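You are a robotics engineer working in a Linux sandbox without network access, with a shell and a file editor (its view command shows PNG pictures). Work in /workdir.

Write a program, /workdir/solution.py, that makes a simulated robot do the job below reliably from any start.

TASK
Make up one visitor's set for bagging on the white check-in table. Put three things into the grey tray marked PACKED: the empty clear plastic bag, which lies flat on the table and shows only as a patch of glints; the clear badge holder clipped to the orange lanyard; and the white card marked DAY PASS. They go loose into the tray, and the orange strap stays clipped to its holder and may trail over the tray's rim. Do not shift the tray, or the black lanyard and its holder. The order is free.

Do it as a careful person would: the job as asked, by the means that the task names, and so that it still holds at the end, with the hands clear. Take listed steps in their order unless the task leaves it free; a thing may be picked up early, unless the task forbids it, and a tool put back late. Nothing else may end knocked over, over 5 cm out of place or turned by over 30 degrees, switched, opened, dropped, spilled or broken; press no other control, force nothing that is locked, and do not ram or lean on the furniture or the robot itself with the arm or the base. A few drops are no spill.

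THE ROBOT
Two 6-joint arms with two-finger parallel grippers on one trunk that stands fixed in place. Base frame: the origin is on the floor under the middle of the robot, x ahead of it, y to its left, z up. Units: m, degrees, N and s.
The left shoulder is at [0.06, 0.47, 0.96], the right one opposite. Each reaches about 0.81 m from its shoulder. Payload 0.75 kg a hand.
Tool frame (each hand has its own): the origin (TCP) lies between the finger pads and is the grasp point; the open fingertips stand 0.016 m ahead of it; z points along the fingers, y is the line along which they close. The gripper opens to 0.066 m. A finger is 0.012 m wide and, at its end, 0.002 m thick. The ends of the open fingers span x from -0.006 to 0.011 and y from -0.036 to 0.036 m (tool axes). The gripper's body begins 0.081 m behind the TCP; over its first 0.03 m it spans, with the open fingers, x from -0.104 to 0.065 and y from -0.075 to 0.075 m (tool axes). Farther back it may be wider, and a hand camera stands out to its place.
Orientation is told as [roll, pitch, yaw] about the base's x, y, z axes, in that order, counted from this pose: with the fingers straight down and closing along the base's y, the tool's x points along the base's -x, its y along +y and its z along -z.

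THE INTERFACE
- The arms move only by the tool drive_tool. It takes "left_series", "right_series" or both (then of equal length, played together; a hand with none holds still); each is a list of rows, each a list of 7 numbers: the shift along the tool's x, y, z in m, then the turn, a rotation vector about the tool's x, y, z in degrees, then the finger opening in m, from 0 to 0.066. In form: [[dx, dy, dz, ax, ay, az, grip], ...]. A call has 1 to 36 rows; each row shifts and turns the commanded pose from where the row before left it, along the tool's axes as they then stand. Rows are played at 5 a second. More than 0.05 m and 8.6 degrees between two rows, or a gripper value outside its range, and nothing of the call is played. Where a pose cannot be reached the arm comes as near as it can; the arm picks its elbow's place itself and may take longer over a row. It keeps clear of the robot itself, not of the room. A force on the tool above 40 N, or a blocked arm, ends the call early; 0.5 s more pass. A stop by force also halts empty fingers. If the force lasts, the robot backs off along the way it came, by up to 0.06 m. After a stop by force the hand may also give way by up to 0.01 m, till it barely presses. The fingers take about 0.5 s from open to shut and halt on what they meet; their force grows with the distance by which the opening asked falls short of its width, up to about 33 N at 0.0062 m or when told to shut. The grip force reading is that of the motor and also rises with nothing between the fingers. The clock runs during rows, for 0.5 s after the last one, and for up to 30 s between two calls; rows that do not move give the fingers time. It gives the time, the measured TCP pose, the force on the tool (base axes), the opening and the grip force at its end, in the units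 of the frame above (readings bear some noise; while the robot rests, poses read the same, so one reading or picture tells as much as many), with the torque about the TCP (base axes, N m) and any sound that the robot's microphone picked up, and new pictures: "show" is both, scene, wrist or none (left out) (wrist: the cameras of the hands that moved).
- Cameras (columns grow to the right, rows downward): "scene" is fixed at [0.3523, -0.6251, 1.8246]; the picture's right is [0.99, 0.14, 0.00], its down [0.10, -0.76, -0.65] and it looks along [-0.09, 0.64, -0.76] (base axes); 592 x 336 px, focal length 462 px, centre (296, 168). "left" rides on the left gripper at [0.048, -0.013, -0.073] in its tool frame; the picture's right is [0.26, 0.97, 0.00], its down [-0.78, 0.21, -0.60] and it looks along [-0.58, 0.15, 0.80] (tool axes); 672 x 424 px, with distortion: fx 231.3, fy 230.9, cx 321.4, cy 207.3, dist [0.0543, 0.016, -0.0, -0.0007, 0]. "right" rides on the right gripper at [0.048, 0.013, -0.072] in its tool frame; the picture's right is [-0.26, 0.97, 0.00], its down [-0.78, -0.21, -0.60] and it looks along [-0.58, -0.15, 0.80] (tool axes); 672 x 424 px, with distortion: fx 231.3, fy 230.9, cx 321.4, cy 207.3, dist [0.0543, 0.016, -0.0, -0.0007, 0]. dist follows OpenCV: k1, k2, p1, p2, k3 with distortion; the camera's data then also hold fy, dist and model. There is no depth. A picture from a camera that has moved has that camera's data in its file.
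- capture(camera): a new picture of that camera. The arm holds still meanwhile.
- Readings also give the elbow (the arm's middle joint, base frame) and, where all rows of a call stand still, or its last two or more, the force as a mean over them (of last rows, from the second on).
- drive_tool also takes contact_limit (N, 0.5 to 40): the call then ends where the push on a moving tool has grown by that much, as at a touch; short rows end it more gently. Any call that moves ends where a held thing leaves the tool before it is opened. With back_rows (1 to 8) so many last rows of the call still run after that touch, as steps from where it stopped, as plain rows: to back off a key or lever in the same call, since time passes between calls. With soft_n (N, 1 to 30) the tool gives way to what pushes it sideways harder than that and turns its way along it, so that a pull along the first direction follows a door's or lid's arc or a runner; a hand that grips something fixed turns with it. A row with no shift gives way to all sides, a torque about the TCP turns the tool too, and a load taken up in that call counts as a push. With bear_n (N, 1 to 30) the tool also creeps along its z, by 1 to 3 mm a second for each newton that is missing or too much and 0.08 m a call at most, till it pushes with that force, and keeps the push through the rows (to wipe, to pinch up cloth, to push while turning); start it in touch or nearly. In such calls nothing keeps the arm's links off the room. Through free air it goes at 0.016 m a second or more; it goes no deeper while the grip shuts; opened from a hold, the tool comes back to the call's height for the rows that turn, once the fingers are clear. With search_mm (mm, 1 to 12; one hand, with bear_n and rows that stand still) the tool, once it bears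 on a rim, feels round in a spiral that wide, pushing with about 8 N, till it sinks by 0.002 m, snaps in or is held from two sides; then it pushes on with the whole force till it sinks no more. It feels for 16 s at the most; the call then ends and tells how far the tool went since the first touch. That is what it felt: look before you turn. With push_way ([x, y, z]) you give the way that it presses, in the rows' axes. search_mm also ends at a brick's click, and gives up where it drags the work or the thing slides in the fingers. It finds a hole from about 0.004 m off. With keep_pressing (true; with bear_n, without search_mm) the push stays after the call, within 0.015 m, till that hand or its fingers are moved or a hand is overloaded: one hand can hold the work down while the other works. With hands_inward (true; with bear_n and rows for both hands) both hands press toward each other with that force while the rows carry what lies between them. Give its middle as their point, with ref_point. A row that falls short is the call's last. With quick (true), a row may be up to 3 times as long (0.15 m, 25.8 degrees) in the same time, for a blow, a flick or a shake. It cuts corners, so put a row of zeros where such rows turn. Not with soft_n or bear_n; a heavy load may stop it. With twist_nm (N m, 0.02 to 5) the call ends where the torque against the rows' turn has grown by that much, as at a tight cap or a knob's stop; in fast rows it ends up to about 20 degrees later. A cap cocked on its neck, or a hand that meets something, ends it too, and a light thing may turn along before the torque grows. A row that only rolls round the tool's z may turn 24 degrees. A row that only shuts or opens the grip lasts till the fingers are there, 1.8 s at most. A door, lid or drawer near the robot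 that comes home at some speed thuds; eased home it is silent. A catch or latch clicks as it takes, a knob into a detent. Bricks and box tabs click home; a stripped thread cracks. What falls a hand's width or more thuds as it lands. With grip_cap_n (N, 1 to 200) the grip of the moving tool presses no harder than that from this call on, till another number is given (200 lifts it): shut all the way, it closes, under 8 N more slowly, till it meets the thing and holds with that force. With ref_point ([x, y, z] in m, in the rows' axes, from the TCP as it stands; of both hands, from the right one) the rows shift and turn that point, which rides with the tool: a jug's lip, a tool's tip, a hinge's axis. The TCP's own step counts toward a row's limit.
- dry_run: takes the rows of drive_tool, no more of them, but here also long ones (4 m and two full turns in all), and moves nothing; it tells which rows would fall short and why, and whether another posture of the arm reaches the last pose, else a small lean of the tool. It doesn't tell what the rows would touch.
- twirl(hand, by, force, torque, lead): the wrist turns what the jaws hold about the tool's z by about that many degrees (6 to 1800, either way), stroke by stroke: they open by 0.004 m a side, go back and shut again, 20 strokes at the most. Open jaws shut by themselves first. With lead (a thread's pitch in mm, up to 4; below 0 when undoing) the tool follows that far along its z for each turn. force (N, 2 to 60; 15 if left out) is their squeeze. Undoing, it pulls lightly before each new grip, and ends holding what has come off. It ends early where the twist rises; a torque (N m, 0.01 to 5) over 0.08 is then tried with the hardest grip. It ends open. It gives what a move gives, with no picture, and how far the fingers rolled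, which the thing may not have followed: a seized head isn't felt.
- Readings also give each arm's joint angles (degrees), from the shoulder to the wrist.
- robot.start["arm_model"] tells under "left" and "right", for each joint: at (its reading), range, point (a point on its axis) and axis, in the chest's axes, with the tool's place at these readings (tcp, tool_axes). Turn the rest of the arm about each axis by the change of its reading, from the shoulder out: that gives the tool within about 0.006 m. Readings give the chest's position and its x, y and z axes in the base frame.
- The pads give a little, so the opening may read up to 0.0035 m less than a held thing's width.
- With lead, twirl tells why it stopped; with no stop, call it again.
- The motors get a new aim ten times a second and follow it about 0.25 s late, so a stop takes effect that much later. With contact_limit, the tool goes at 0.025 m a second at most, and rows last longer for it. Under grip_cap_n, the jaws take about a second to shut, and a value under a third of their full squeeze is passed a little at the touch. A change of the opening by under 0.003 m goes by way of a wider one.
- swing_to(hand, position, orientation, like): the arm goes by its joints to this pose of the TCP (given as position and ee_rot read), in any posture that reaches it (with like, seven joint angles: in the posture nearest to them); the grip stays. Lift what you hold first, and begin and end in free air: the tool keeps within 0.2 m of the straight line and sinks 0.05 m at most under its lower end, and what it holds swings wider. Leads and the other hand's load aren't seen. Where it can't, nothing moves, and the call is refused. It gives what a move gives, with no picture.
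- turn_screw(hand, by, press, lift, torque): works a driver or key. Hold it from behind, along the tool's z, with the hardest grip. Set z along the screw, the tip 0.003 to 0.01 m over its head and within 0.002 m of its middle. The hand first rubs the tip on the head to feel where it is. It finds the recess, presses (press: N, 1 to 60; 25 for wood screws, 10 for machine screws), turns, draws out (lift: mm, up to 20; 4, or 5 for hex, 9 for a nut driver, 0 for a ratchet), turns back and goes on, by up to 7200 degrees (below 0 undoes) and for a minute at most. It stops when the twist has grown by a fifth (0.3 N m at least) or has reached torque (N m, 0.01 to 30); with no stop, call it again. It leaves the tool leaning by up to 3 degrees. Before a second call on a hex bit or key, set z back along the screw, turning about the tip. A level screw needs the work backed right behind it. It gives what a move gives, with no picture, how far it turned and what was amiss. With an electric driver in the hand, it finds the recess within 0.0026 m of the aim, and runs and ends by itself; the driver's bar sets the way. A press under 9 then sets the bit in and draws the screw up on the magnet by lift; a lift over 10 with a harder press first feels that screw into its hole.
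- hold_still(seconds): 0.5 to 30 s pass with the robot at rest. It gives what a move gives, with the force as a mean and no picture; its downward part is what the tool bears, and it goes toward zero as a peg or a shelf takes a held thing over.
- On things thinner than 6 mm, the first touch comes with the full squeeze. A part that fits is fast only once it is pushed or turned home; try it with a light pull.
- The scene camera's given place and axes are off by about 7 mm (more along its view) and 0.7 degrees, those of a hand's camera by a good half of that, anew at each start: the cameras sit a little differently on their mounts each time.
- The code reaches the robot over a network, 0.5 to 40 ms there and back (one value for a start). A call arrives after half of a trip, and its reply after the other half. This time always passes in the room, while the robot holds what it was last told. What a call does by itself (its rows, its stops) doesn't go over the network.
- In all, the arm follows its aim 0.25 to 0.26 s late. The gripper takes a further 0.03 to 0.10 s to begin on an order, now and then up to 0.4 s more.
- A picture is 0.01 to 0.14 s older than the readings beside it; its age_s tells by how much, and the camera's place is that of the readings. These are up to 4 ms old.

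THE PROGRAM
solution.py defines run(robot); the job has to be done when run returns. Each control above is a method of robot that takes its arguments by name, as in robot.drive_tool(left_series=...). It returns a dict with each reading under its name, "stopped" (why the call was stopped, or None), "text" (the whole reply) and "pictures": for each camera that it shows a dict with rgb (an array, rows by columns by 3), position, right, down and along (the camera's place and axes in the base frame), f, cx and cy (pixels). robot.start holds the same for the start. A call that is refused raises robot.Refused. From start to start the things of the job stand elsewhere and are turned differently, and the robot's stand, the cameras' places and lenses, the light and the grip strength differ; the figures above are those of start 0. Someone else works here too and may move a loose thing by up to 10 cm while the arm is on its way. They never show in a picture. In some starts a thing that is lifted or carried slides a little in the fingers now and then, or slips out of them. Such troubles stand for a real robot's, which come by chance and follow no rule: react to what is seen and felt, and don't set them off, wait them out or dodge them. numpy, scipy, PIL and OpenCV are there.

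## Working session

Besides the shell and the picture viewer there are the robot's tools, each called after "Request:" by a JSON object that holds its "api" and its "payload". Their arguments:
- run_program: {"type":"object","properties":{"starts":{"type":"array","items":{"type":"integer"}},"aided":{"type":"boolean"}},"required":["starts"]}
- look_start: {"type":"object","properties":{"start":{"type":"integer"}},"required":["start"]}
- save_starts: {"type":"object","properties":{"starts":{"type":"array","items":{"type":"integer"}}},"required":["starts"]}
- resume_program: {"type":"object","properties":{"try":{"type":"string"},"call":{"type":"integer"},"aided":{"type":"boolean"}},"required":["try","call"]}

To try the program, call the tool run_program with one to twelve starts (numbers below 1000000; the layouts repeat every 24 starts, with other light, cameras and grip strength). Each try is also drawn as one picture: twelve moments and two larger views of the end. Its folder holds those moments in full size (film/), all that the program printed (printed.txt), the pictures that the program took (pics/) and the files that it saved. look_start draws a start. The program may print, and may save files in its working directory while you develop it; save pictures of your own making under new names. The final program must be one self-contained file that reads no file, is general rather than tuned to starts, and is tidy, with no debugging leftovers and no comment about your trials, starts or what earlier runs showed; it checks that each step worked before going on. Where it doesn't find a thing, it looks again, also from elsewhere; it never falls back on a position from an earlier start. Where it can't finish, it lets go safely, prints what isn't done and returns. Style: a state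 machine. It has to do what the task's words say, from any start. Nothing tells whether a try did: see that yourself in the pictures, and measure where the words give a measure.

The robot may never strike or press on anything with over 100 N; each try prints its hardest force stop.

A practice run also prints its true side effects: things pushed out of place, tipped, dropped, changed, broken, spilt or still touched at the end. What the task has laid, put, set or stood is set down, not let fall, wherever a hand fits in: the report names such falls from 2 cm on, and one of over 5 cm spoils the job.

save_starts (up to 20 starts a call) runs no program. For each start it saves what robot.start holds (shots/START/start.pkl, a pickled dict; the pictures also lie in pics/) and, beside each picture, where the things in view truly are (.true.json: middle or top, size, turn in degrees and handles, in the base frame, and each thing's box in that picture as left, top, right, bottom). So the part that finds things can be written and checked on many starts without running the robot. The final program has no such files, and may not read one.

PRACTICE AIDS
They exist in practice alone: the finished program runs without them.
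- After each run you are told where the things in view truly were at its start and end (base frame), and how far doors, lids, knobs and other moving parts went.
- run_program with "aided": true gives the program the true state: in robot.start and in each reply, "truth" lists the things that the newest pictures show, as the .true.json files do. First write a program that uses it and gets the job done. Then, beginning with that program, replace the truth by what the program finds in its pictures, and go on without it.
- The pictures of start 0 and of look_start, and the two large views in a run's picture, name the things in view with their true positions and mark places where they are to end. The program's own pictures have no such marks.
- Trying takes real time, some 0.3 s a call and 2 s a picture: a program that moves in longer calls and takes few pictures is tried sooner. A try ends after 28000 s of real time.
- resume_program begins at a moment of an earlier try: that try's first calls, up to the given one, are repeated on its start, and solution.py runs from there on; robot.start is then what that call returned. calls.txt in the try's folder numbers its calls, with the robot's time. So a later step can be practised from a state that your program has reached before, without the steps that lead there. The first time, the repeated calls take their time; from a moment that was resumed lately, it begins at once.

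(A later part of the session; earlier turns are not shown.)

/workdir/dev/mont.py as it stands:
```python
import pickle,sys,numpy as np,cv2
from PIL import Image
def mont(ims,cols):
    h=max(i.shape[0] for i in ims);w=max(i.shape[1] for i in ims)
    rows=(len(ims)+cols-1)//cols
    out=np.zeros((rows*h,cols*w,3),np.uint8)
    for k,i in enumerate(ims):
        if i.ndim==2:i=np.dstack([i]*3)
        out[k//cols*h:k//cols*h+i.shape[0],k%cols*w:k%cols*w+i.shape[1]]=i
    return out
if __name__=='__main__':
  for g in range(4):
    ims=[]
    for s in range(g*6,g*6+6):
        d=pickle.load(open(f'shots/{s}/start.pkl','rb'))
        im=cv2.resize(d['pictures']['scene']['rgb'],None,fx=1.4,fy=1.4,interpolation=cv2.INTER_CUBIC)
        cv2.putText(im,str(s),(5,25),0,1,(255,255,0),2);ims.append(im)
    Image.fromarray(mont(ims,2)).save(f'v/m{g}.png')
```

View /workdir/v/m0.png

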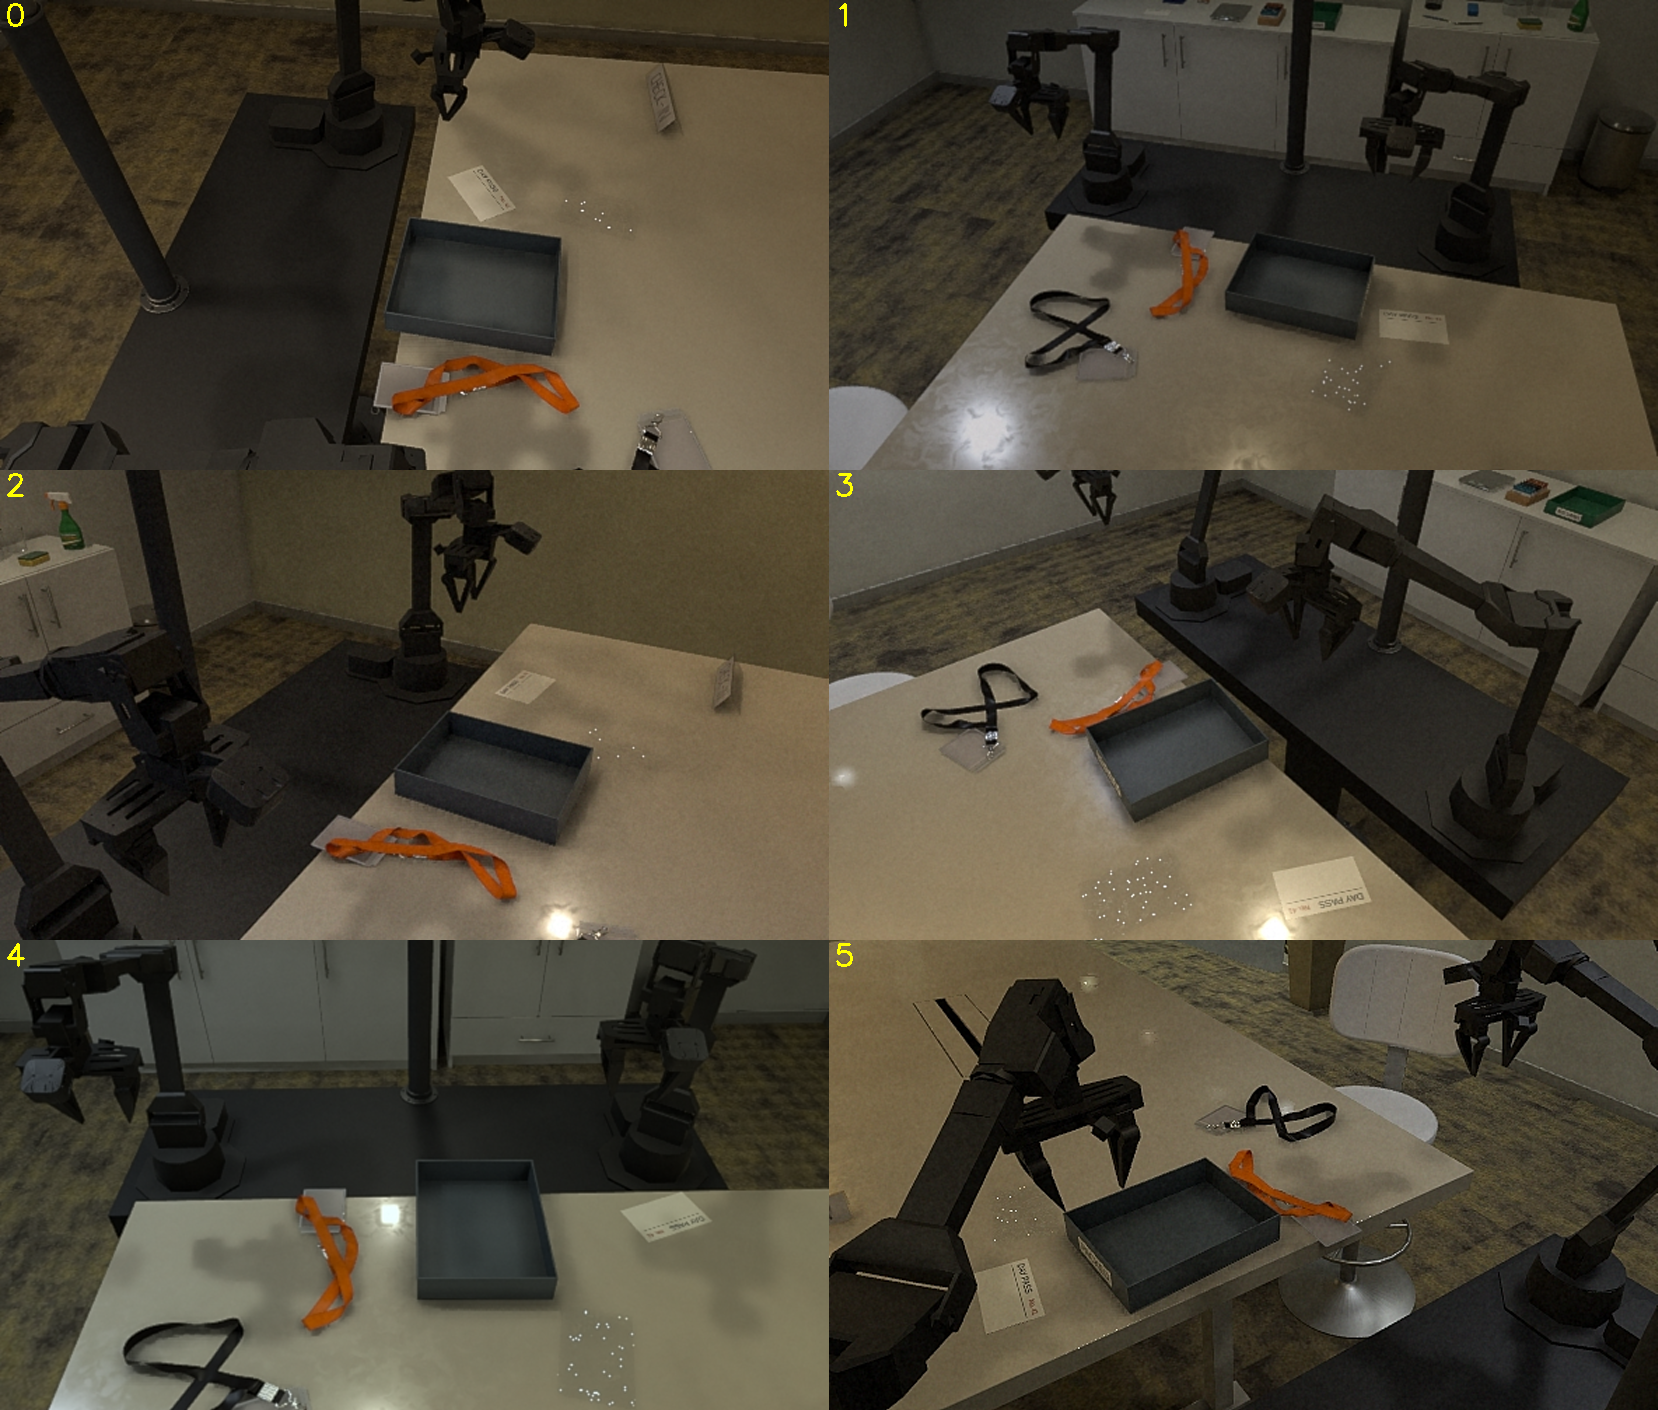

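View /workdir/v/m1.png

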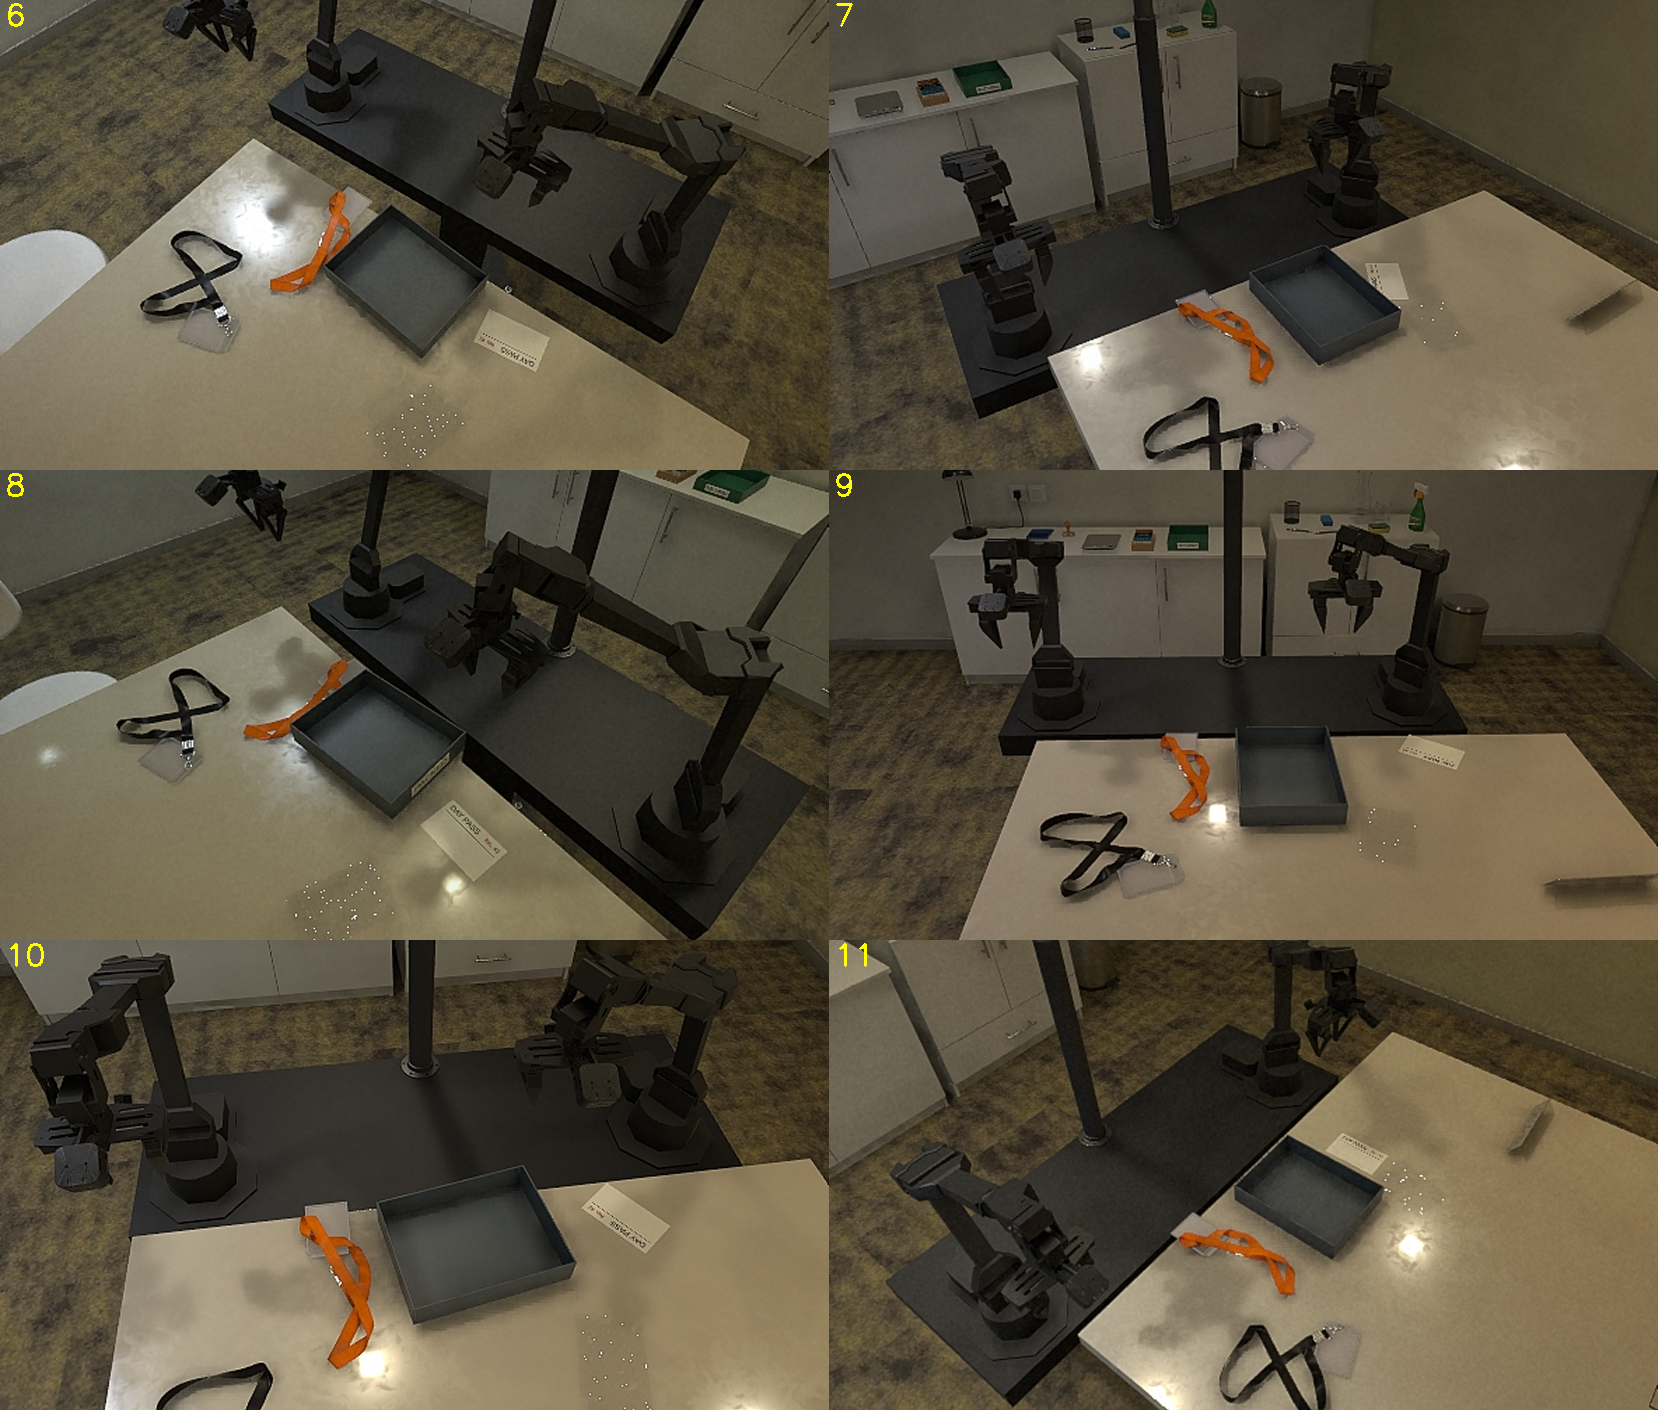

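View /workdir/v/m2.png

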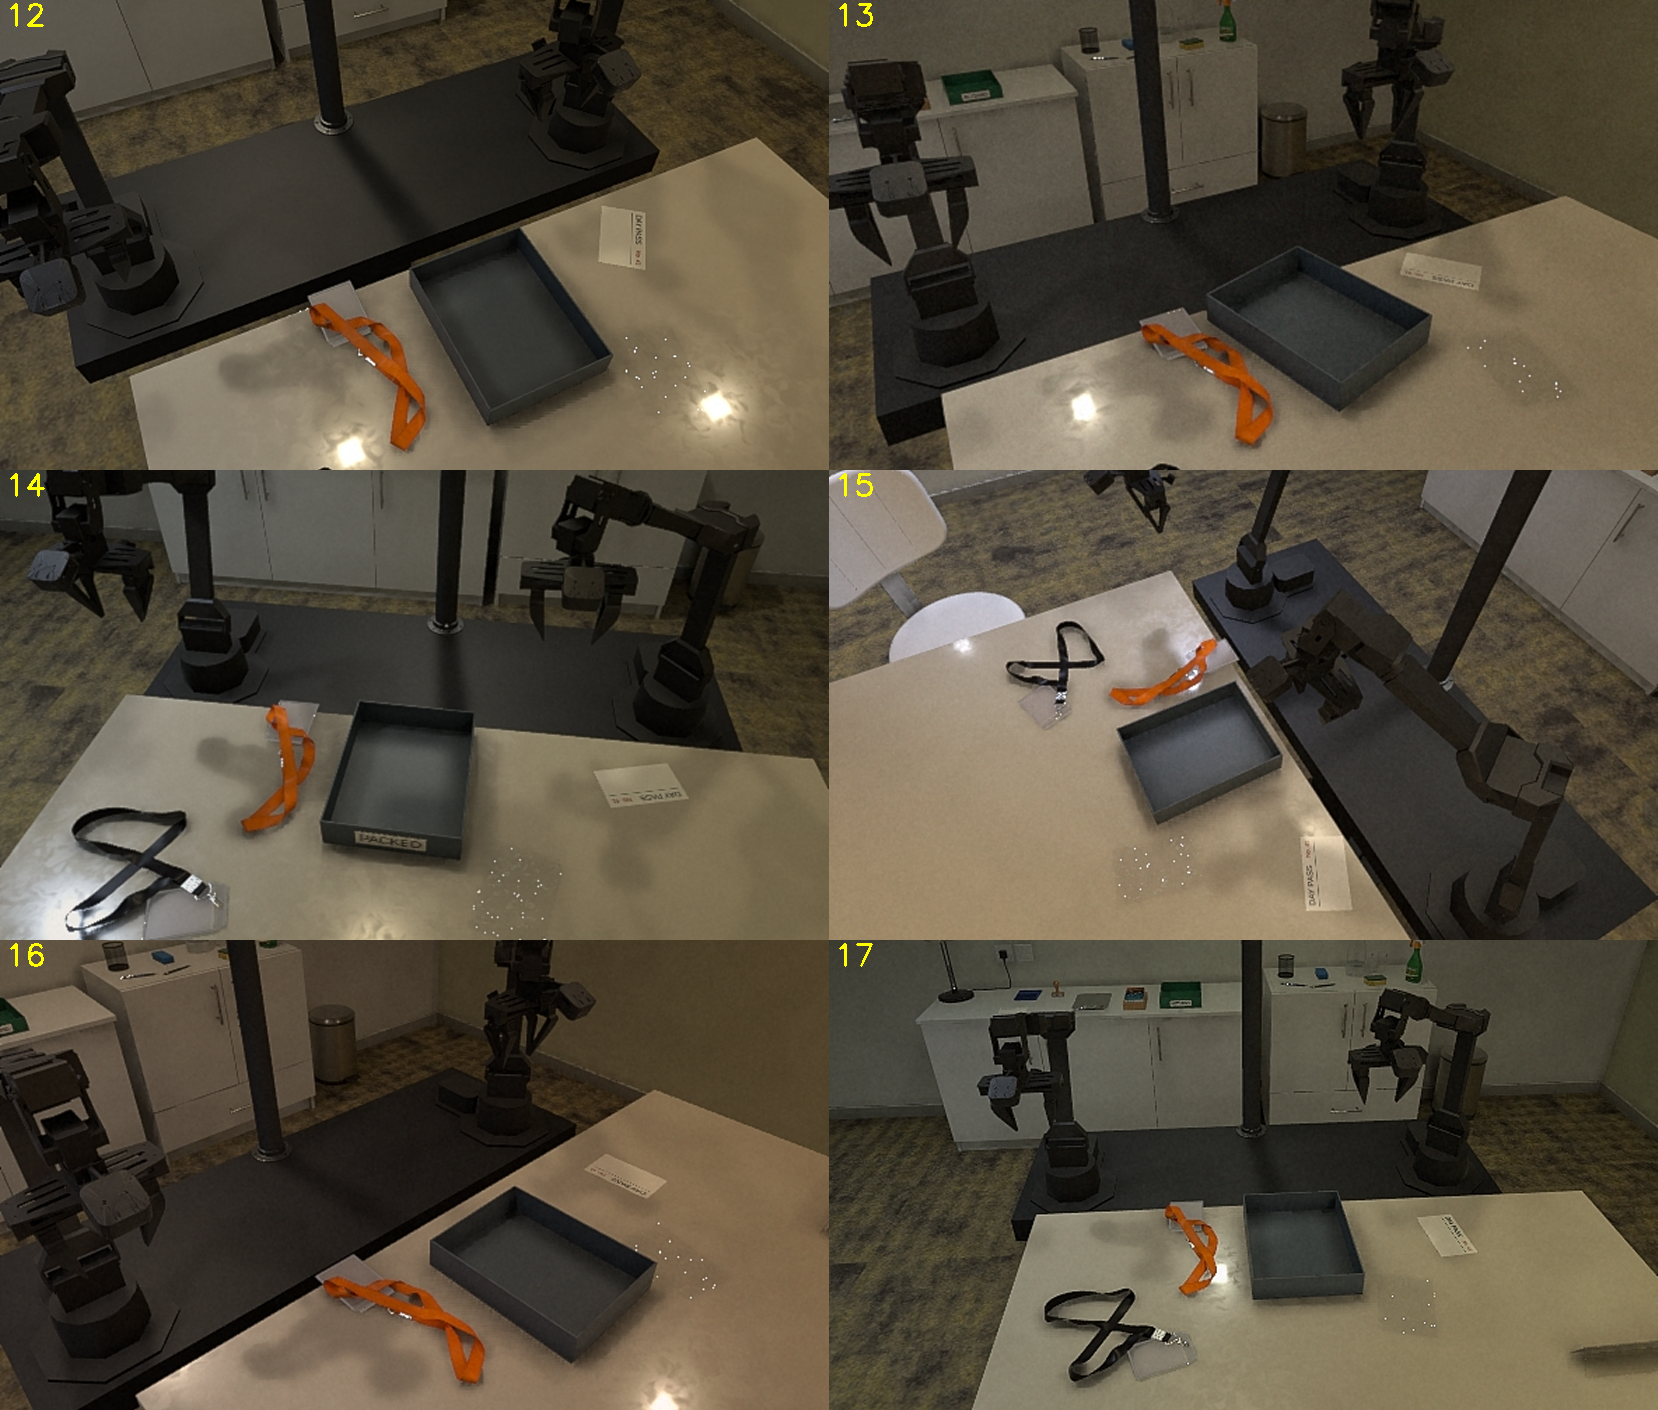

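View /workdir/v/m3.png

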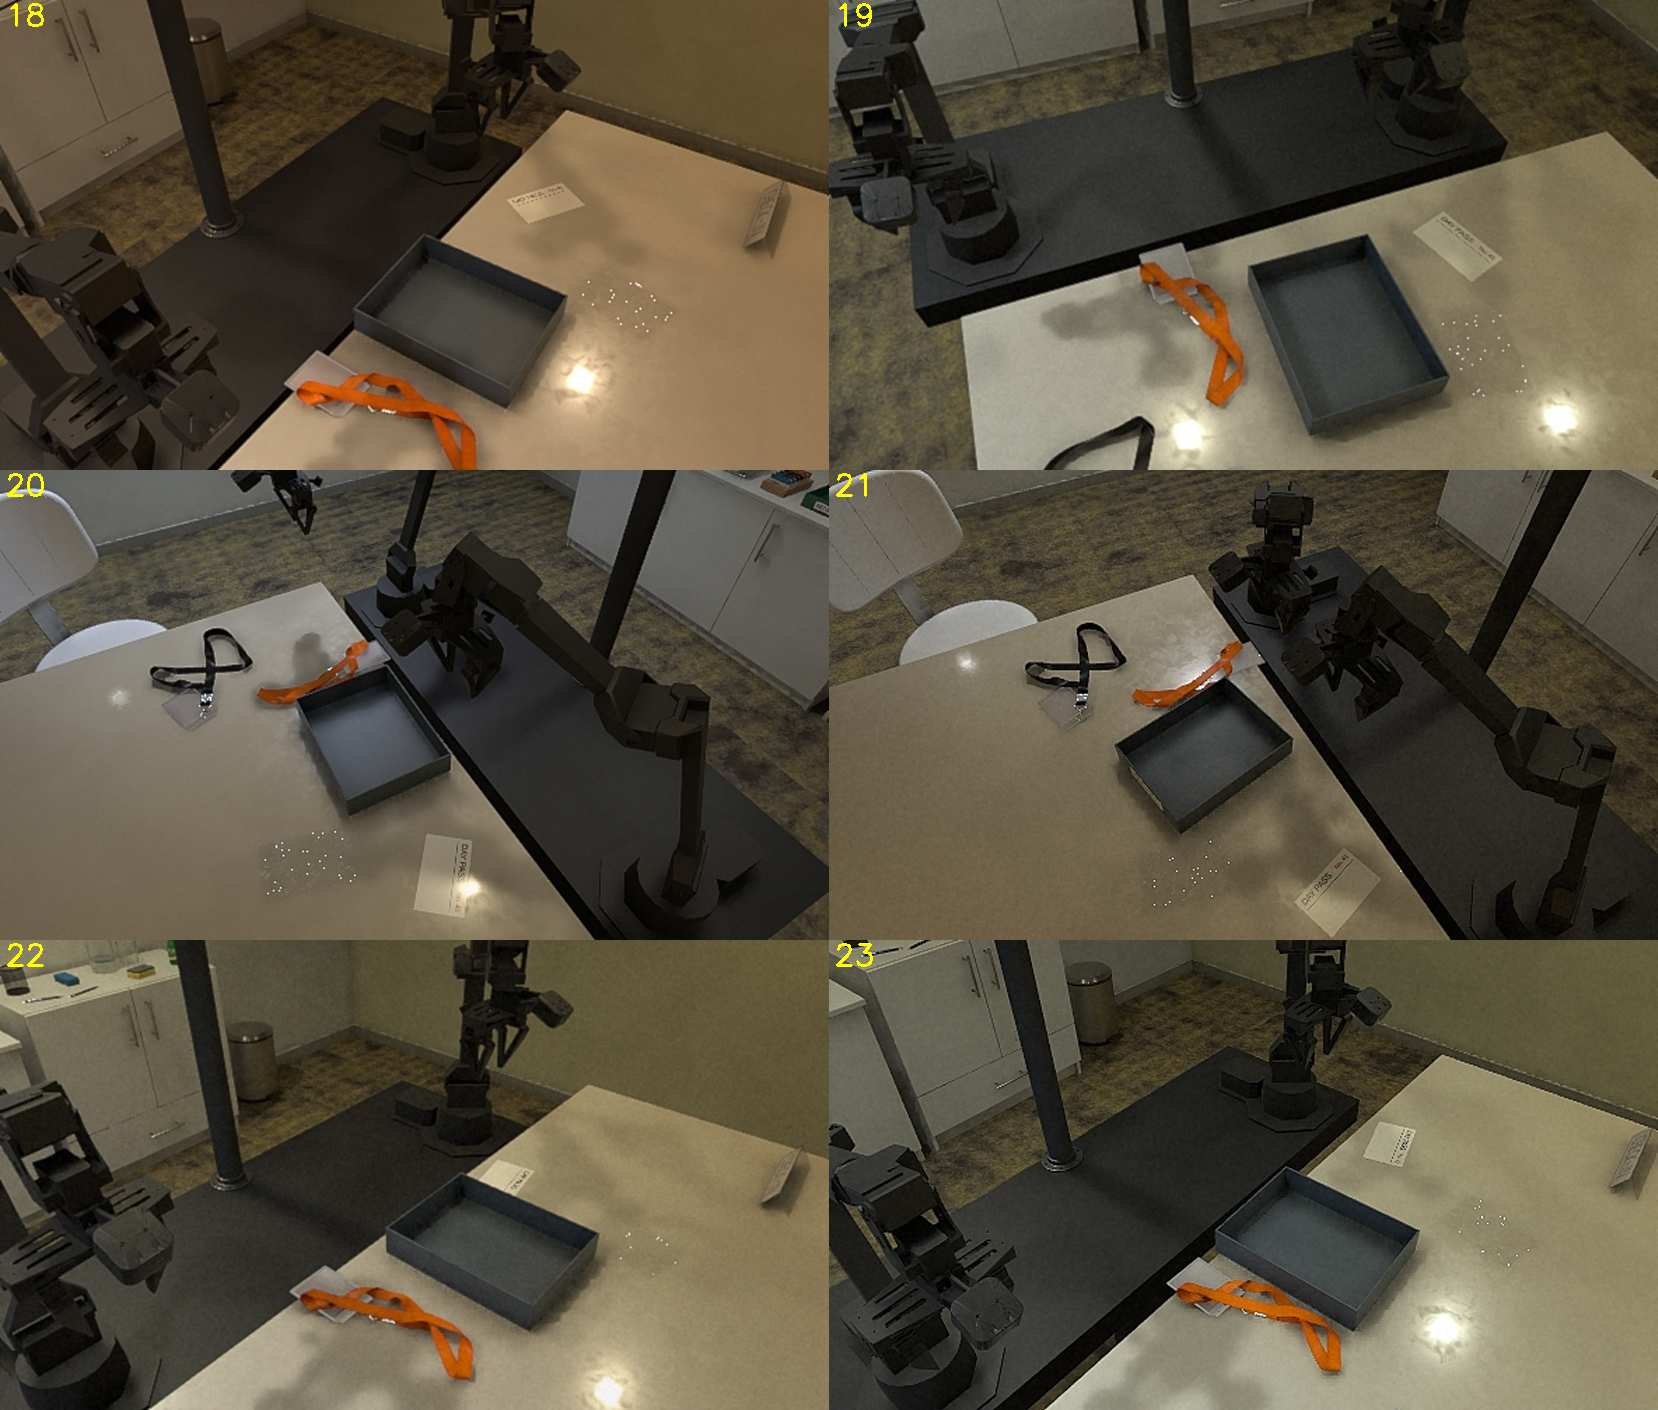

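```bash
cd /workdir; cat > dev/lib0.py <<'E'
import numpy as np, cv2, pickle, time
from scipy.spatial.transform import Rotation as Rot
DOWN=np.diag([-1.,1.,-1.])
np.set_printoptions(precision=4,suppress=True,linewidth=200)
def rpy(r,p,y): return Rot.from_euler('xyz',[r,p,y],degrees=True).as_matrix()@DOWN
def to_rpy(R): return Rot.from_matrix(R@DOWN).as_euler('xyz',degrees=True)
class Bot:
    def __init__(s,robot):
        s.r=robot; s.last=robot.start; s.truth={}
        s.upd(robot.start)
        s.grip={h:min(0.066,max(0,robot.start[h+'_width'])) for h in('left','right')}
        s.cmd={h:s.pose(h) for h in('left','right')}
    def upd(s,o):
        if 'left_position' in o: s.last=o
        tr=o.get('truth')
        if tr:
            if isinstance(tr,dict): tr=tr.get('things',[])
            for t in tr: s.truth[t['name']]=t
        return o
    def pose(s,h): return np.array(s.last[h+'_position']),rpy(*s.last[h+'_ee_rot'])
    def rep(s,h,tag=''):
        o=s.last
        print(f"{tag:10s} t={o['clock']} p={o[h+'_position']} r={o[h+'_ee_rot']} F={o[h+'_ft_force']} w={o[h+'_width']} g={o[h+'_grasp_force']} stop={o['stopped']}")
    def rows(s,h,p0,R0,p,R,grip,step=0.03,ang=8.0):
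        rv=Rot.from_matrix(R0.T@R).as_rotvec()
        n=int(max(1,np.ceil(np.linalg.norm(p-p0)/step),np.ceil(np.degrees(np.linalg.norm(rv))/ang)))
        out=[];Rk=R0
        for k in range(n):
            out.append([*map(float,Rk.T@(p-p0)/n),*map(float,np.degrees(rv)/n),float(grip)])
            Rk=Rk@Rot.from_rotvec(rv/n).as_matrix()
        return out
    def drive(s,h,rows,tag='',**kw):
        o=s.upd(s.r.drive_tool(**{h+'_series':rows},**kw)); s.grip[h]=rows[-1][6]; s.rep(h,tag); return o
    def go(s,h,p,R=None,grip=None,step=0.03,tag='go',**kw):
        p0,R0=s.pose(h); R=R0 if R is None else R
        grip=s.grip[h] if grip is None else grip
        rows=s.rows(h,p0,R0,np.array(p,float),R,grip,step)
        while len(rows)>36:
            s.drive(h,rows[:36],tag); rows=rows[36:]
        print('   aim',np.array(p),to_rpy(R).round(1))
        return s.drive(h,rows,tag,**kw)
    def cap(s,c):
        o=s.upd(s.r.capture(camera=c)); return o['pictures'][c]
    def tr(s,n):
        t=s.truth[n]; print('   TRUTH',{k:v for k,v in t.items() if k not in('box','corners')}); return t
E
cat > dev/e1.py <<'E'
def run(robot):
    b=Bot(robot); h='left'
    print(type(robot.start.get('truth')))
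    c=np.array(b.tr('day pass')['centre']); yaw=b.truth['day pass']['yaw']
    z=[0,0,0,0,0,0,0.066]
    o=b.drive(h,[z]*2,'still'); print(o['text'])
    b.drive(h,[z]*2,'still');b.drive(h,[z]*2,'still')
    y=(yaw+90+90)%180-90
    R=rpy(0,0,y)
    b.go(h,c+[0,0,0.12],R)
    b.drive(h,[z]*2,'still');b.drive(h,[z]*2,'still')
    b.go(h,c+[0,0,0.12],R,show='both')
    b.go(h,c+[0,0,0.04],R)
    for k in range(14):
        o=b.drive(h,[[0,0,0.003,0,0,0,0.066]]+[z]*2,'down')
    b.cap('left');b.tr('day pass')
    o=b.drive(h,[[0,0,0,0,0,0,0.045]]*2,'close',show='both');b.tr('day pass')
    o=b.drive(h,[[0,0,0,0,0,0,0.02]]*2,'close',show='both');b.tr('day pass')
    o=b.drive(h,[[0,0,0,0,0,0,0.0]]*2,'close',show='both');b.tr('day pass')
    o=b.drive(h,[[0,0,-0.02,0,0,0,0.0]]*4,'lift',show='both');b.tr('day pass')
    print(o['text'])
    b.drive(h,[z]*2,'open')
    c=np.array(b.tr('plastic bag')['centre'])
    R=rpy(0,0,-14)
    b.go(h,c+[0,0,0.10],R,show='both')
    b.go(h,c+[0,0,0.035],R)
    o=b.drive(h,[z]*10,'bear',bear_n=6,show='wrist');print(o['text'])
    o=b.drive(h,[[0,0,0,0,0,0,0.0]]*4,'close',bear_n=6,show='both');b.tr('plastic bag')
    o=b.drive(h,[[0,0,-0.02,0,0,0,0.0]]*7,'lift',show='both');b.tr('plastic bag')
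    print(o['text'])
E
cat dev/lib0.py dev/e1.py > solution.py
```

```text
(no output)
```

Request:
{"api": "run_program", "payload": {"starts": [0], "aided": true}}

```text
start 0: the program ran to its end; ended at 43 s after 33 calls; force stops 0; side effects: bag is still touched; picture: runs/003_start0/film.png
truly, at the start (base frame, m): plastic bag middle [0.568, 0.213, 0.941], its own corners [[0.628, 0.147, 0.943], [0.652, 0.244, 0.941], [0.509, 0.279, 0.94], [0.485, 0.182, 0.941]], 100% lying open; packed tray middle [0.36, 0.007, 0.965], turned 87.0 degrees; orange lanyard's badge holder middle [0.282, -0.18, 0.942], turned 180.0 degrees; day pass middle [0.354, 0.235, 0.94], turned -56.0 degrees; swivel ring middle [0.355, -0.17, 0.942], turned to 0.0 degrees (shut 0.0, open 360.0); tape crimp middle [0.373, -0.163, 0.942], turned to -0.6 degrees (shut -170.0, open 170.0); orange lanyard middle [0.388, -0.161, 0.947], its own corners [[0.391, -0.166, 0.941], [0.391, -0.166, 0.943], [0.384, -0.148, 0.943], [0.384, -0.148, 0.941]], 75% lying open; short black lanyard middle [0.591, -0.324, 0.947], its own corners [[0.603, -0.23, 0.944], [0.621, -0.238, 0.946], [0.603, -0.23, 0.946], [0.621, -0.238, 0.944]], 80% lying open
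truly, at the end (base frame, m): plastic bag middle [0.566, 0.21, 0.971], its own corners [[0.6, 0.147, 0.991], [0.642, 0.228, 0.968], [0.511, 0.265, 0.961], [0.509, 0.177, 0.981]], 69% lying open; packed tray middle [0.36, 0.007, 0.965], turned 87.0 degrees; orange lanyard's badge holder middle [0.282, -0.18, 0.942], turned 180.0 degrees; day pass middle [0.373, 0.21, 0.94], turned -56.0 degrees; check-in sign middle [0.72, 0.547, 0.961], turned -88.0 degrees; swivel ring middle [0.355, -0.17, 0.942], turned to 0.0 degrees (shut 0.0, open 360.0); tape crimp middle [0.373, -0.163, 0.942], turned to -0.6 degrees (shut -170.0, open 170.0); orange lanyard middle [0.388, -0.161, 0.947], its own corners [[0.391, -0.166, 0.941], [0.391, -0.166, 0.943], [0.384, -0.148, 0.943], [0.384, -0.148, 0.941]], 75% lying open; short black lanyard middle [0.591, -0.324, 0.947], its own corners [[0.603, -0.23, 0.944], [0.621, -0.238, 0.946], [0.603, -0.23, 0.946], [0.621, -0.238, 0.944]], 80% lying open; swivel ring middle [0.626, -0.202, 0.945], turned to 0.0 degrees (shut 0.0, open 360.0); tape crimp middle [0.618, -0.219, 0.945], turned to -0.3 degrees (shut -170.0, open 170.0)
truly, parts that move: swivel ring turns from 0 (shut) to 360 (open) degrees: 0 at the start, 0 to 0 on the way, 0 at the end; tape crimp turns from -170 (shut) to 170 (open) degrees: -0.6 at the start, -0.6 to -0.6 on the way, -0.6 at the end; swivel ring turns from 0 (shut) to 360 (open) degrees: 0 at the start, 0 to 0 on the way, 0 at the end; swivel ring turns from 0 (shut) to 360 (open) degrees: 0 at the start, 0 to 0 on the way, 0 at the end; tape crimp turns from -170 (shut) to 170 (open) degrees: -0.6 at the start, -0.6 to -0.6 on the way, -0.6 at the end; tape crimp turns from -170 (shut) to 170 (open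) degrees: -0.3 at the start, -0.3 to -0.3 on the way, -0.3 at the end
.0659 g=0.0 stop=None
bear       t=35.9 p=[0.5656, 0.2156, 0.957] r=[0.2, 0.4, -14.1] F=[22.8, -12.2, 12.9] w=0.0659 g=0.0 stop=None
clock: 35.9
left_position: [0.5656, 0.2156, 0.957]
left_ee_rot: [0.2, 0.4, -14.1]
left_ft_force: [22.8, -12.2, 12.9]
left_mean force: [15.87, -8.92, 8.59]
left_wrist_torque: [0.37, 0.37, 0.01]
left_width: 0.0659
left_grasp_force: 0.0
left_joint angles: [26.7, 52.2, 0.0, 26.3, -0.1, 102.0, 12.6]
left_elbow: [0.3039, 0.3471, 1.0971]
right_position: [0.3003, -0.4702, 1.1583]
right_ee_rot: [0.1, 0.5, 0.0]
right_ft_force: [-0.6, 0.0, 0.8]
right_mean force: [-0.12, 0.07, -0.05]
right_wrist_torque: [-0.02, -0.03, 0.04]
right_width: 0.0659
right_grasp_force: 0.1
right_joint angles: [-0.1, -19.2, 0.0, 90.7, 0.1, 109.0, -0.1]
right_elbow: [0.018, -0.4699, 1.2628]
left joints allow a turn about the tool's z of: [180.0, -160.0]
chest position: [0.0001, -0.0001, 0.9601]
chest axes: [[1.0, 0.0, 0.0002], [0.0, 1.0, 0.0001], [-0.0002, -0.0001, 1.0]]
close      t=42.0 p=[0.5672, 0.2169, 0.9569] r=[-0.1, -1.3, -14.1] F=[2.1, -1.1, 14.5] w=0.0019 g=6.2 stop=None
   TRUTH {'name': 'plastic bag', 'centre': [0.567, 0.208, 0.951], 'top_z': 0.97, 'own_corners': [[0.596, 0.144, 0.97], [0.643, 0.224, 0.948], [0.511, 0.263, 0.94], [0.516, 0.175, 0.967]], 'lies_open': 0.68}
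lift       t=43.1 p=[0.5664, 0.2175, 0.9777] r=[0.1, -0.3, -14.1] F=[-14.5, 7.3, -3.0] w=0.0019 g=6.0 stop=None
   TRUTH {'name': 'plastic bag', 'centre': [0.566, 0.21, 0.971], 'top_z': 0.991, 'own_corners': [[0.6, 0.146, 0.991], [0.642, 0.228, 0.968], [0.511, 0.265, 0.961], [0.509, 0.177, 0.981]], 'lies_open': 0.69}
clock: 43.1
left_position: [0.5664, 0.2175, 0.9777]
left_ee_rot: [0.1, -0.3, -14.1]
left_ft_force: [-14.5, 7.3, -3.0]
left_wrist_torque: [-0.16, -0.28, 0.01]
left_width: 0.0019
left_grasp_force: 6.0
left_joint angles: [26.6, 55.2, 0.0, 16.3, -0.1, 108.3, 12.4]
left_elbow: [0.311, 0.345, 1.0821]
left hand out of reach, approached as far as the arm can: row 2 (row 2: the arm is stretched; short by 0.007 m and 0.0 degrees)
right_position: [0.3003, -0.4702, 1.1583]
right_ee_rot: [0.1, 0.5, 0.0]
right_ft_force: [-0.5, -0.3, -0.1]
right_wrist_torque: [-0.02, 0.01, -0.06]
right_width: 0.0659
right_grasp_force: 0.0
right_joint angles: [-0.1, -19.2, 0.0, 90.7, 0.1, 109.0, -0.1]
right_elbow: [0.018, -0.4699, 1.2628]
left joints allow a turn about the tool's z of: [180.0, -160.0]
chest position: [0.0002, -0.0, 0.9601]
chest axes: [[1.0, 0.0, 0.0], [0.0, 1.0, 0.0], [0.0, 0.0, 1.0]]
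```

```bash
cd /workdir; ls runs/003_start0 runs/003_start0/pics; grep -v -E '^(left|right|chest|clock)' runs/003_start0/printed.txt | cut -c1-200 | head -60
```

```text
runs/003_start0:
calls.txt
film
film.png
pics
printed.txt
solution.py

runs/003_start0/pics:
000_left.json
000_left.png
000_right.json
000_right.png
000_scene.json
000_scene.png
008_left.json
008_left.png
008_scene.json
008_scene.png
027_left.json
027_left.png
028_left.json
028_left.png
028_scene.json
028_scene.png
029_left.json
029_left.png
029_scene.json
029_scene.png
030_left.json
030_left.png
030_scene.json
030_scene.png
031_left.json
031_left.png
031_scene.json
031_scene.png
033_left.json
033_left.png
033_scene.json
033_scene.png
035_left.json
035_left.png
036_left.json
036_left.png
036_scene.json
036_scene.png
037_left.json
037_left.png
037_scene.json
037_scene.png
<class 'list'>
   TRUTH {'name': 'day pass', 'centre': [0.354, 0.235, 0.94], 'size': [0.127, 0.076, 0.0], 'yaw': -56.0, 'tilt': 0, 'foot_top_z': [0.94, 0.94]}
still      t=0.9 p=[0.2926, 0.2001, 1.1774] r=[0.4, 0.2, 0.0] F=[1.8, -3.0, 3.1] w=0.0659 g=0.0 stop=None
still      t=1.9 p=[0.2926, 0.2001, 1.1774] r=[0.4, 0.2, 0.0] F=[1.2, -2.0, 2.7] w=0.0659 g=0.0 stop=None
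still      t=2.8 p=[0.2926, 0.2001, 1.1773] r=[0.4, 0.2, 0.0] F=[0.9, -1.2, 1.8] w=0.0659 g=0.1 stop=None
   aim [0.354 0.235 1.06 ] [ 0.  0. 34.]
go         t=4.4 p=[0.3535, 0.2347, 1.0594] r=[0.1, 0.2, 33.4] F=[4.8, -5.5, 5.9] w=0.0659 g=0.1 stop=None
still      t=5.3 p=[0.3535, 0.2348, 1.0583] r=[0.1, 0.2, 33.6] F=[6.7, -6.0, 5.5] w=0.0659 g=0.1 stop=None
still      t=6.3 p=[0.3535, 0.2348, 1.0581] r=[0.1, 0.2, 33.7] F=[5.9, -4.5, 4.8] w=0.0659 g=0.0 stop=None
   aim [0.354 0.235 1.06 ] [ 0.  0. 34.]
go         t=7.0 p=[0.3536, 0.2349, 1.0596] r=[0.0, 0.2, 33.7] F=[-9.2, 4.9, -8.0] w=0.0659 g=0.1 stop=None
   aim [0.354 0.235 0.98 ] [ 0.  0. 34.]
go         t=8.1 p=[0.356, 0.2353, 0.9893] r=[-0.7, -0.3, 34.5] F=[0.5, 0.1, 5.1] w=0.0659 g=0.0 stop=None
down       t=9.3 p=[0.3558, 0.2357, 0.986] r=[-0.7, -0.3, 34.5] F=[1.3, -0.1, 6.4] w=0.0659 g=0.1 stop=None
down       t=10.4 p=[0.3554, 0.2358, 0.9825] r=[-0.8, -0.3, 34.6] F=[1.4, -0.2, 5.5] w=0.0659 g=0.0 stop=None
down       t=11.5 p=[0.3555, 0.2357, 0.979] r=[-0.7, -0.3, 34.6] F=[0.7, -0.3, 6.0] w=0.0659 g=0.0 stop=None
down       t=12.6 p=[0.3552, 0.2355, 0.9754] r=[-0.6, -0.3, 34.6] F=[1.7, -0.8, 5.8] w=0.0659 g=0.2 stop=None
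down       t=13.8 p=[0.356, 0.2351, 0.9728] r=[-0.7, -0.3, 34.6] F=[0.5, -0.6, 6.4] w=0.0659 g=0.1 stop=None
down       t=14.9 p=[0.3562, 0.235, 0.9699] r=[-0.7, -0.3, 34.6] F=[1.0, -0.8, 5.8] w=0.0659 g=0.1 stop=None
down       t=16.0 p=[0.3569, 0.2346, 0.966] r=[-0.6, -0.3, 34.6] F=[1.7, -1.7, 6.4] w=0.0659 g=0.1 stop=None
down       t=17.1 p=[0.3569, 0.2343, 0.9644] r=[-0.7, -0.3, 34.6] F=[1.6, -1.2, 5.8] w=0.0659 g=0.1 stop=None
down       t=18.3 p=[0.3569, 0.2344, 0.9612] r=[-0.7, -0.3, 34.6] F=[0.8, -0.3, 6.6] w=0.0659 g=0.0 stop=None
down       t=19.4 p=[0.3575, 0.2337, 0.9589] r=[-0.7, -0.3, 34.6] F=[1.5, -0.5, 5.8] w=0.0659 g=0.1 stop=None
down       t=20.5 p=[0.3569, 0.2342, 0.9568] r=[-0.7, -0.3, 34.6] F=[1.1, -1.5, 10.6] w=0.0659 g=0.1 stop=None
down       t=21.6 p=[0.3572, 0.2342, 0.9566] r=[-0.8, -0.4, 34.6] F=[4.2, -4.5, 18.3] w=0.0659 g=0.1 stop=None
down       t=22.8 p=[0.3574, 0.2341, 0.9569] r=[-1.4, -0.6, 34.6] F=[5.2, -4.9, 24.0] w=0.0659 g=0.1 stop=None
down       t=23.9 p=[0.3578, 0.234, 0.9569] r=[-1.7, -0.7, 34.6] F=[4.1, -3.8, 28.2] w=0.0659 g=0.1 stop=None
   TRUTH {'name': 'day pass', 'centre': [0.355, 0.234, 0.94], 'size': [0.127, 0.076, 0.0], 'yaw': -56.0, 'tilt': 0, 'foot_top_z': [0.94, 0.94]}
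close      t=25.1 p=[0.3577, 0.2352, 0.9568] r=[-1.7, -0.8, 34.6] F=[3.2, -2.2, 27.6] w=0.0459 g=2.3 stop=None
   TRUTH {'name': 'day pass', 'centre': [0.36, 0.227, 0.94], 'size': [0.127, 0.076, 0.0], 'yaw': -56.0, 'tilt': 0, 'foot_top_z': [0.94, 0.94]}
close      t=26.2 p=[0.3579, 0.2356, 0.9565] r=[-1.8, -1.0, 34.6] F=[1.9, 0.6, 24.6] w=0.0204 g=2.4 stop=None
   TRUTH {'name': 'day pass', 'centre': [0.368, 0.218, 0.94], 'size': [0.127, 0.076, 0.0], 'yaw': -56.0, 'tilt': 0, 'foot_top_z': [0.94, 0.94]}
close      t=27.4 p=[0.3582, 0.2355, 0.9563] r=[-2.0, -1.0, 34.6] F=[-5.0, 3.7, 19.1] w=0.0 g=23.0 stop=None
   TRUTH {'name': 'day pass', 'centre': [0.373, 0.21, 0.94], 'size': [0.127, 0.076, 0.0], 'yaw': -56.0, 'tilt': 0, 'foot_top_z': [0.94, 0.94]}
lift       t=28.7 p=[0.3561, 0.2362, 1.009] r=[1.4, 0.2, 34.7] F=[2.1, -0.6, -7.3] w=0.0 g=23.4 stop=None
   TRUTH {'name': 'day pass', 'centre': [0.373, 0.21, 0.94], 'size': [0.127, 0.076, 0.0], 'yaw': -56.0, 'tilt': 0, 'foot_top_z': [0.94, 0.94]}
open       t=30.0 p=[0.3561, 0.2358, 1.0114] r=[1.1, 0.3, 34.7] F=[-0.6, -1.1, -8.2] w=0.0659 g=0.0 stop=None
   TRUTH {'name': 'plastic bag', 'centre': [0.568, 0.213, 0.941], 'top_z': 0.943, 'own_corners': [[0.628, 0.147, 0.943], [0.652, 0.244, 0.941], [0.509, 0.279, 0.94], [0.485, 0.182, 0.941]], 'lies_open
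   aim [0.568 0.213 1.041] [  0.   0. -14.]
go         t=32.2 p=[0.5319, 0.2157, 1.0496] r=[-0.7, -1.0, -5.8] F=[-3.2, 1.2, 1.0] w=0.0659 g=0.0 stop=None
   aim [0.568 0.213 0.976] [  0.   0. -14.]
go         t=33.3 p=[0.5644, 0.2155, 0.9771] r=[0.0, 0.1, -14.1] F=[-8.2, 3.3, -1.4] w=0.0659 g=0.0 stop=None
bear       t=35.9 p=[0.5656, 0.2156, 0.957] r=[0.2, 0.4, -14.1] F=[22.8, -12.2, 12.9] w=0.0659 g=0.0 stop=None
close      t=42.0 p=[0.5672, 0.2169, 0.9569] r=[-0.1, -1.3, -14.1] F=[2.1, -1.1, 14.5] w=0.0019 g=6.2 stop=None
   TRUTH {'name': 'plastic bag', 'centre': [0.567, 0.208, 0.951], 'top_z': 0.97, 'own_corners': [[0.596, 0.144, 0.97], [0.643, 0.224, 0.948], [0.511, 0.263, 0.94], [0.516, 0.175, 0.967]], 'lies_open':
lift       t=43.1 p=[0.5664, 0.2175, 0.9777] r=[0.1, -0.3, -14.1] F=[-14.5, 7.3, -3.0] w=0.0019 g=6.0 stop=None
   TRUTH {'name': 'plastic bag', 'centre': [0.566, 0.21, 0.971], 'top_z': 0.991, 'own_corners': [[0.6, 0.146, 0.991], [0.642, 0.228, 0.968], [0.511, 0.265, 0.961], [0.509, 0.177, 0.981]], 'lies_open':
```

View /workdir/runs/003_start0/film.png

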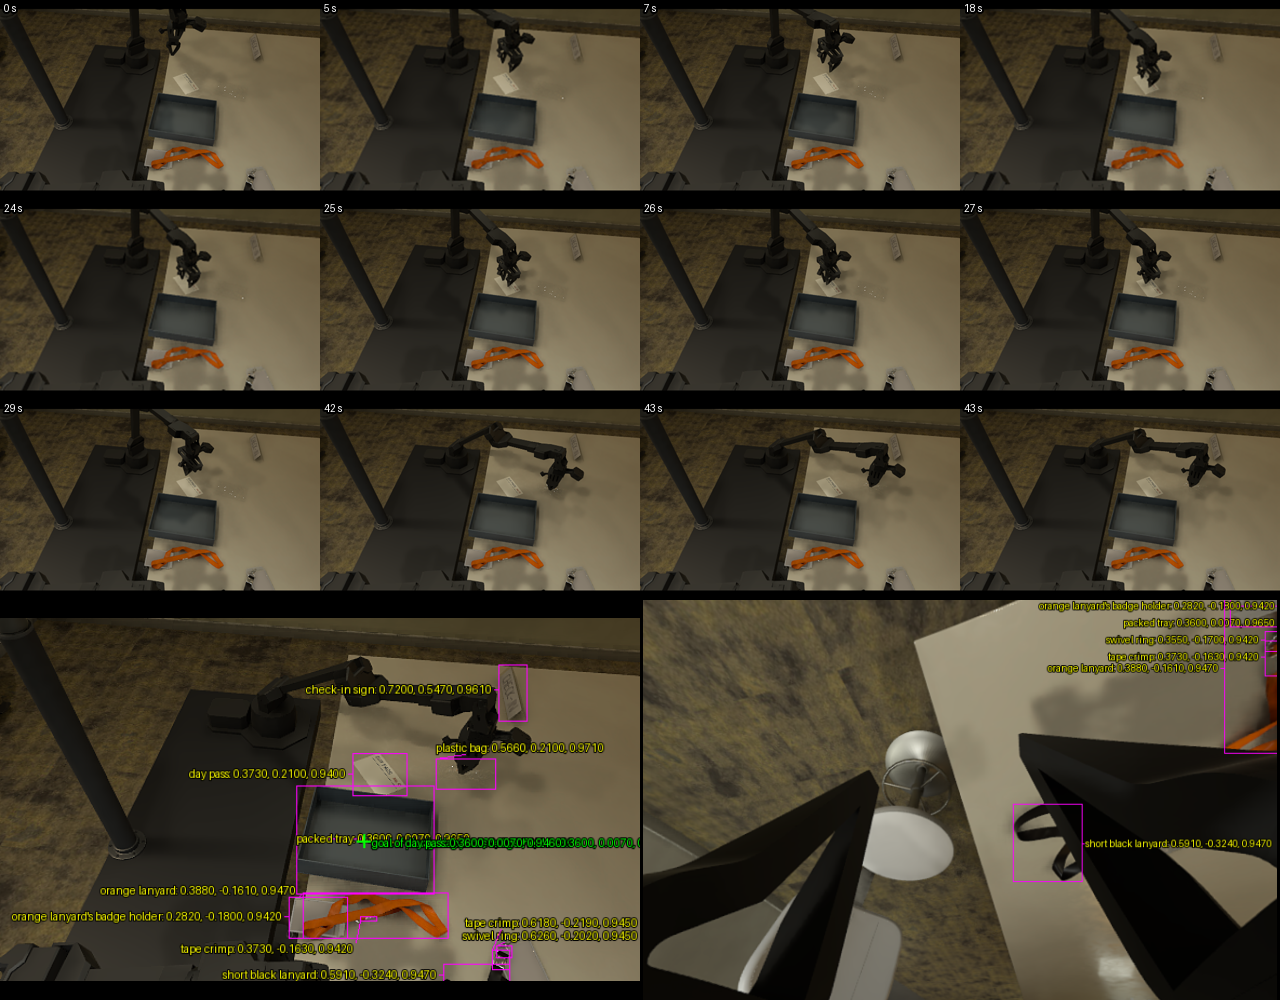

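```bash
cd /workdir; cat > dev/mp.py <<'E'
import sys,numpy as np,cv2,glob
from PIL import Image
sys.path.insert(0,'/workdir/dev')
from mont import mont
run=glob.glob(f'/workdir/runs/{sys.argv[1]}*')[0]; cols=int(sys.argv[2]); sc=float(sys.argv[3])
ims=[]
for n in sys.argv[4:]:
  for f in sorted(glob.glob(f'{run}/{n}*.png' if '/' in n else f'{run}/pics/{n}*.png')):
    im=np.array(Image.open(f).convert('RGB')); im=cv2.resize(im,None,fx=sc,fy=sc,interpolation=cv2.INTER_AREA if sc<1 else cv2.INTER_CUBIC)
    cv2.putText(im,f.split('/')[-1][:-4],(4,14),0,0.45,(255,255,0),1); ims.append(im)
Image.fromarray(mont(ims,cols)).save('/workdir/v/a.png')
E
python dev/mp.py 003 2 1 008_left 027_left 030_left 033_left 035_left 037_left; cat runs/003_start0/calls.txt | head -12 | cut -c1-200
```

```text
1 0.9 s drive_tool
2 1.9 s drive_tool
3 2.8 s drive_tool
4 4.4 s drive_tool
5 5.3 s drive_tool
6 6.3 s drive_tool
7 7.0 s drive_tool
8 8.1 s drive_tool
9 9.3 s drive_tool
10 10.4 s drive_tool
11 11.5 s drive_tool
12 12.6 s drive_tool
```

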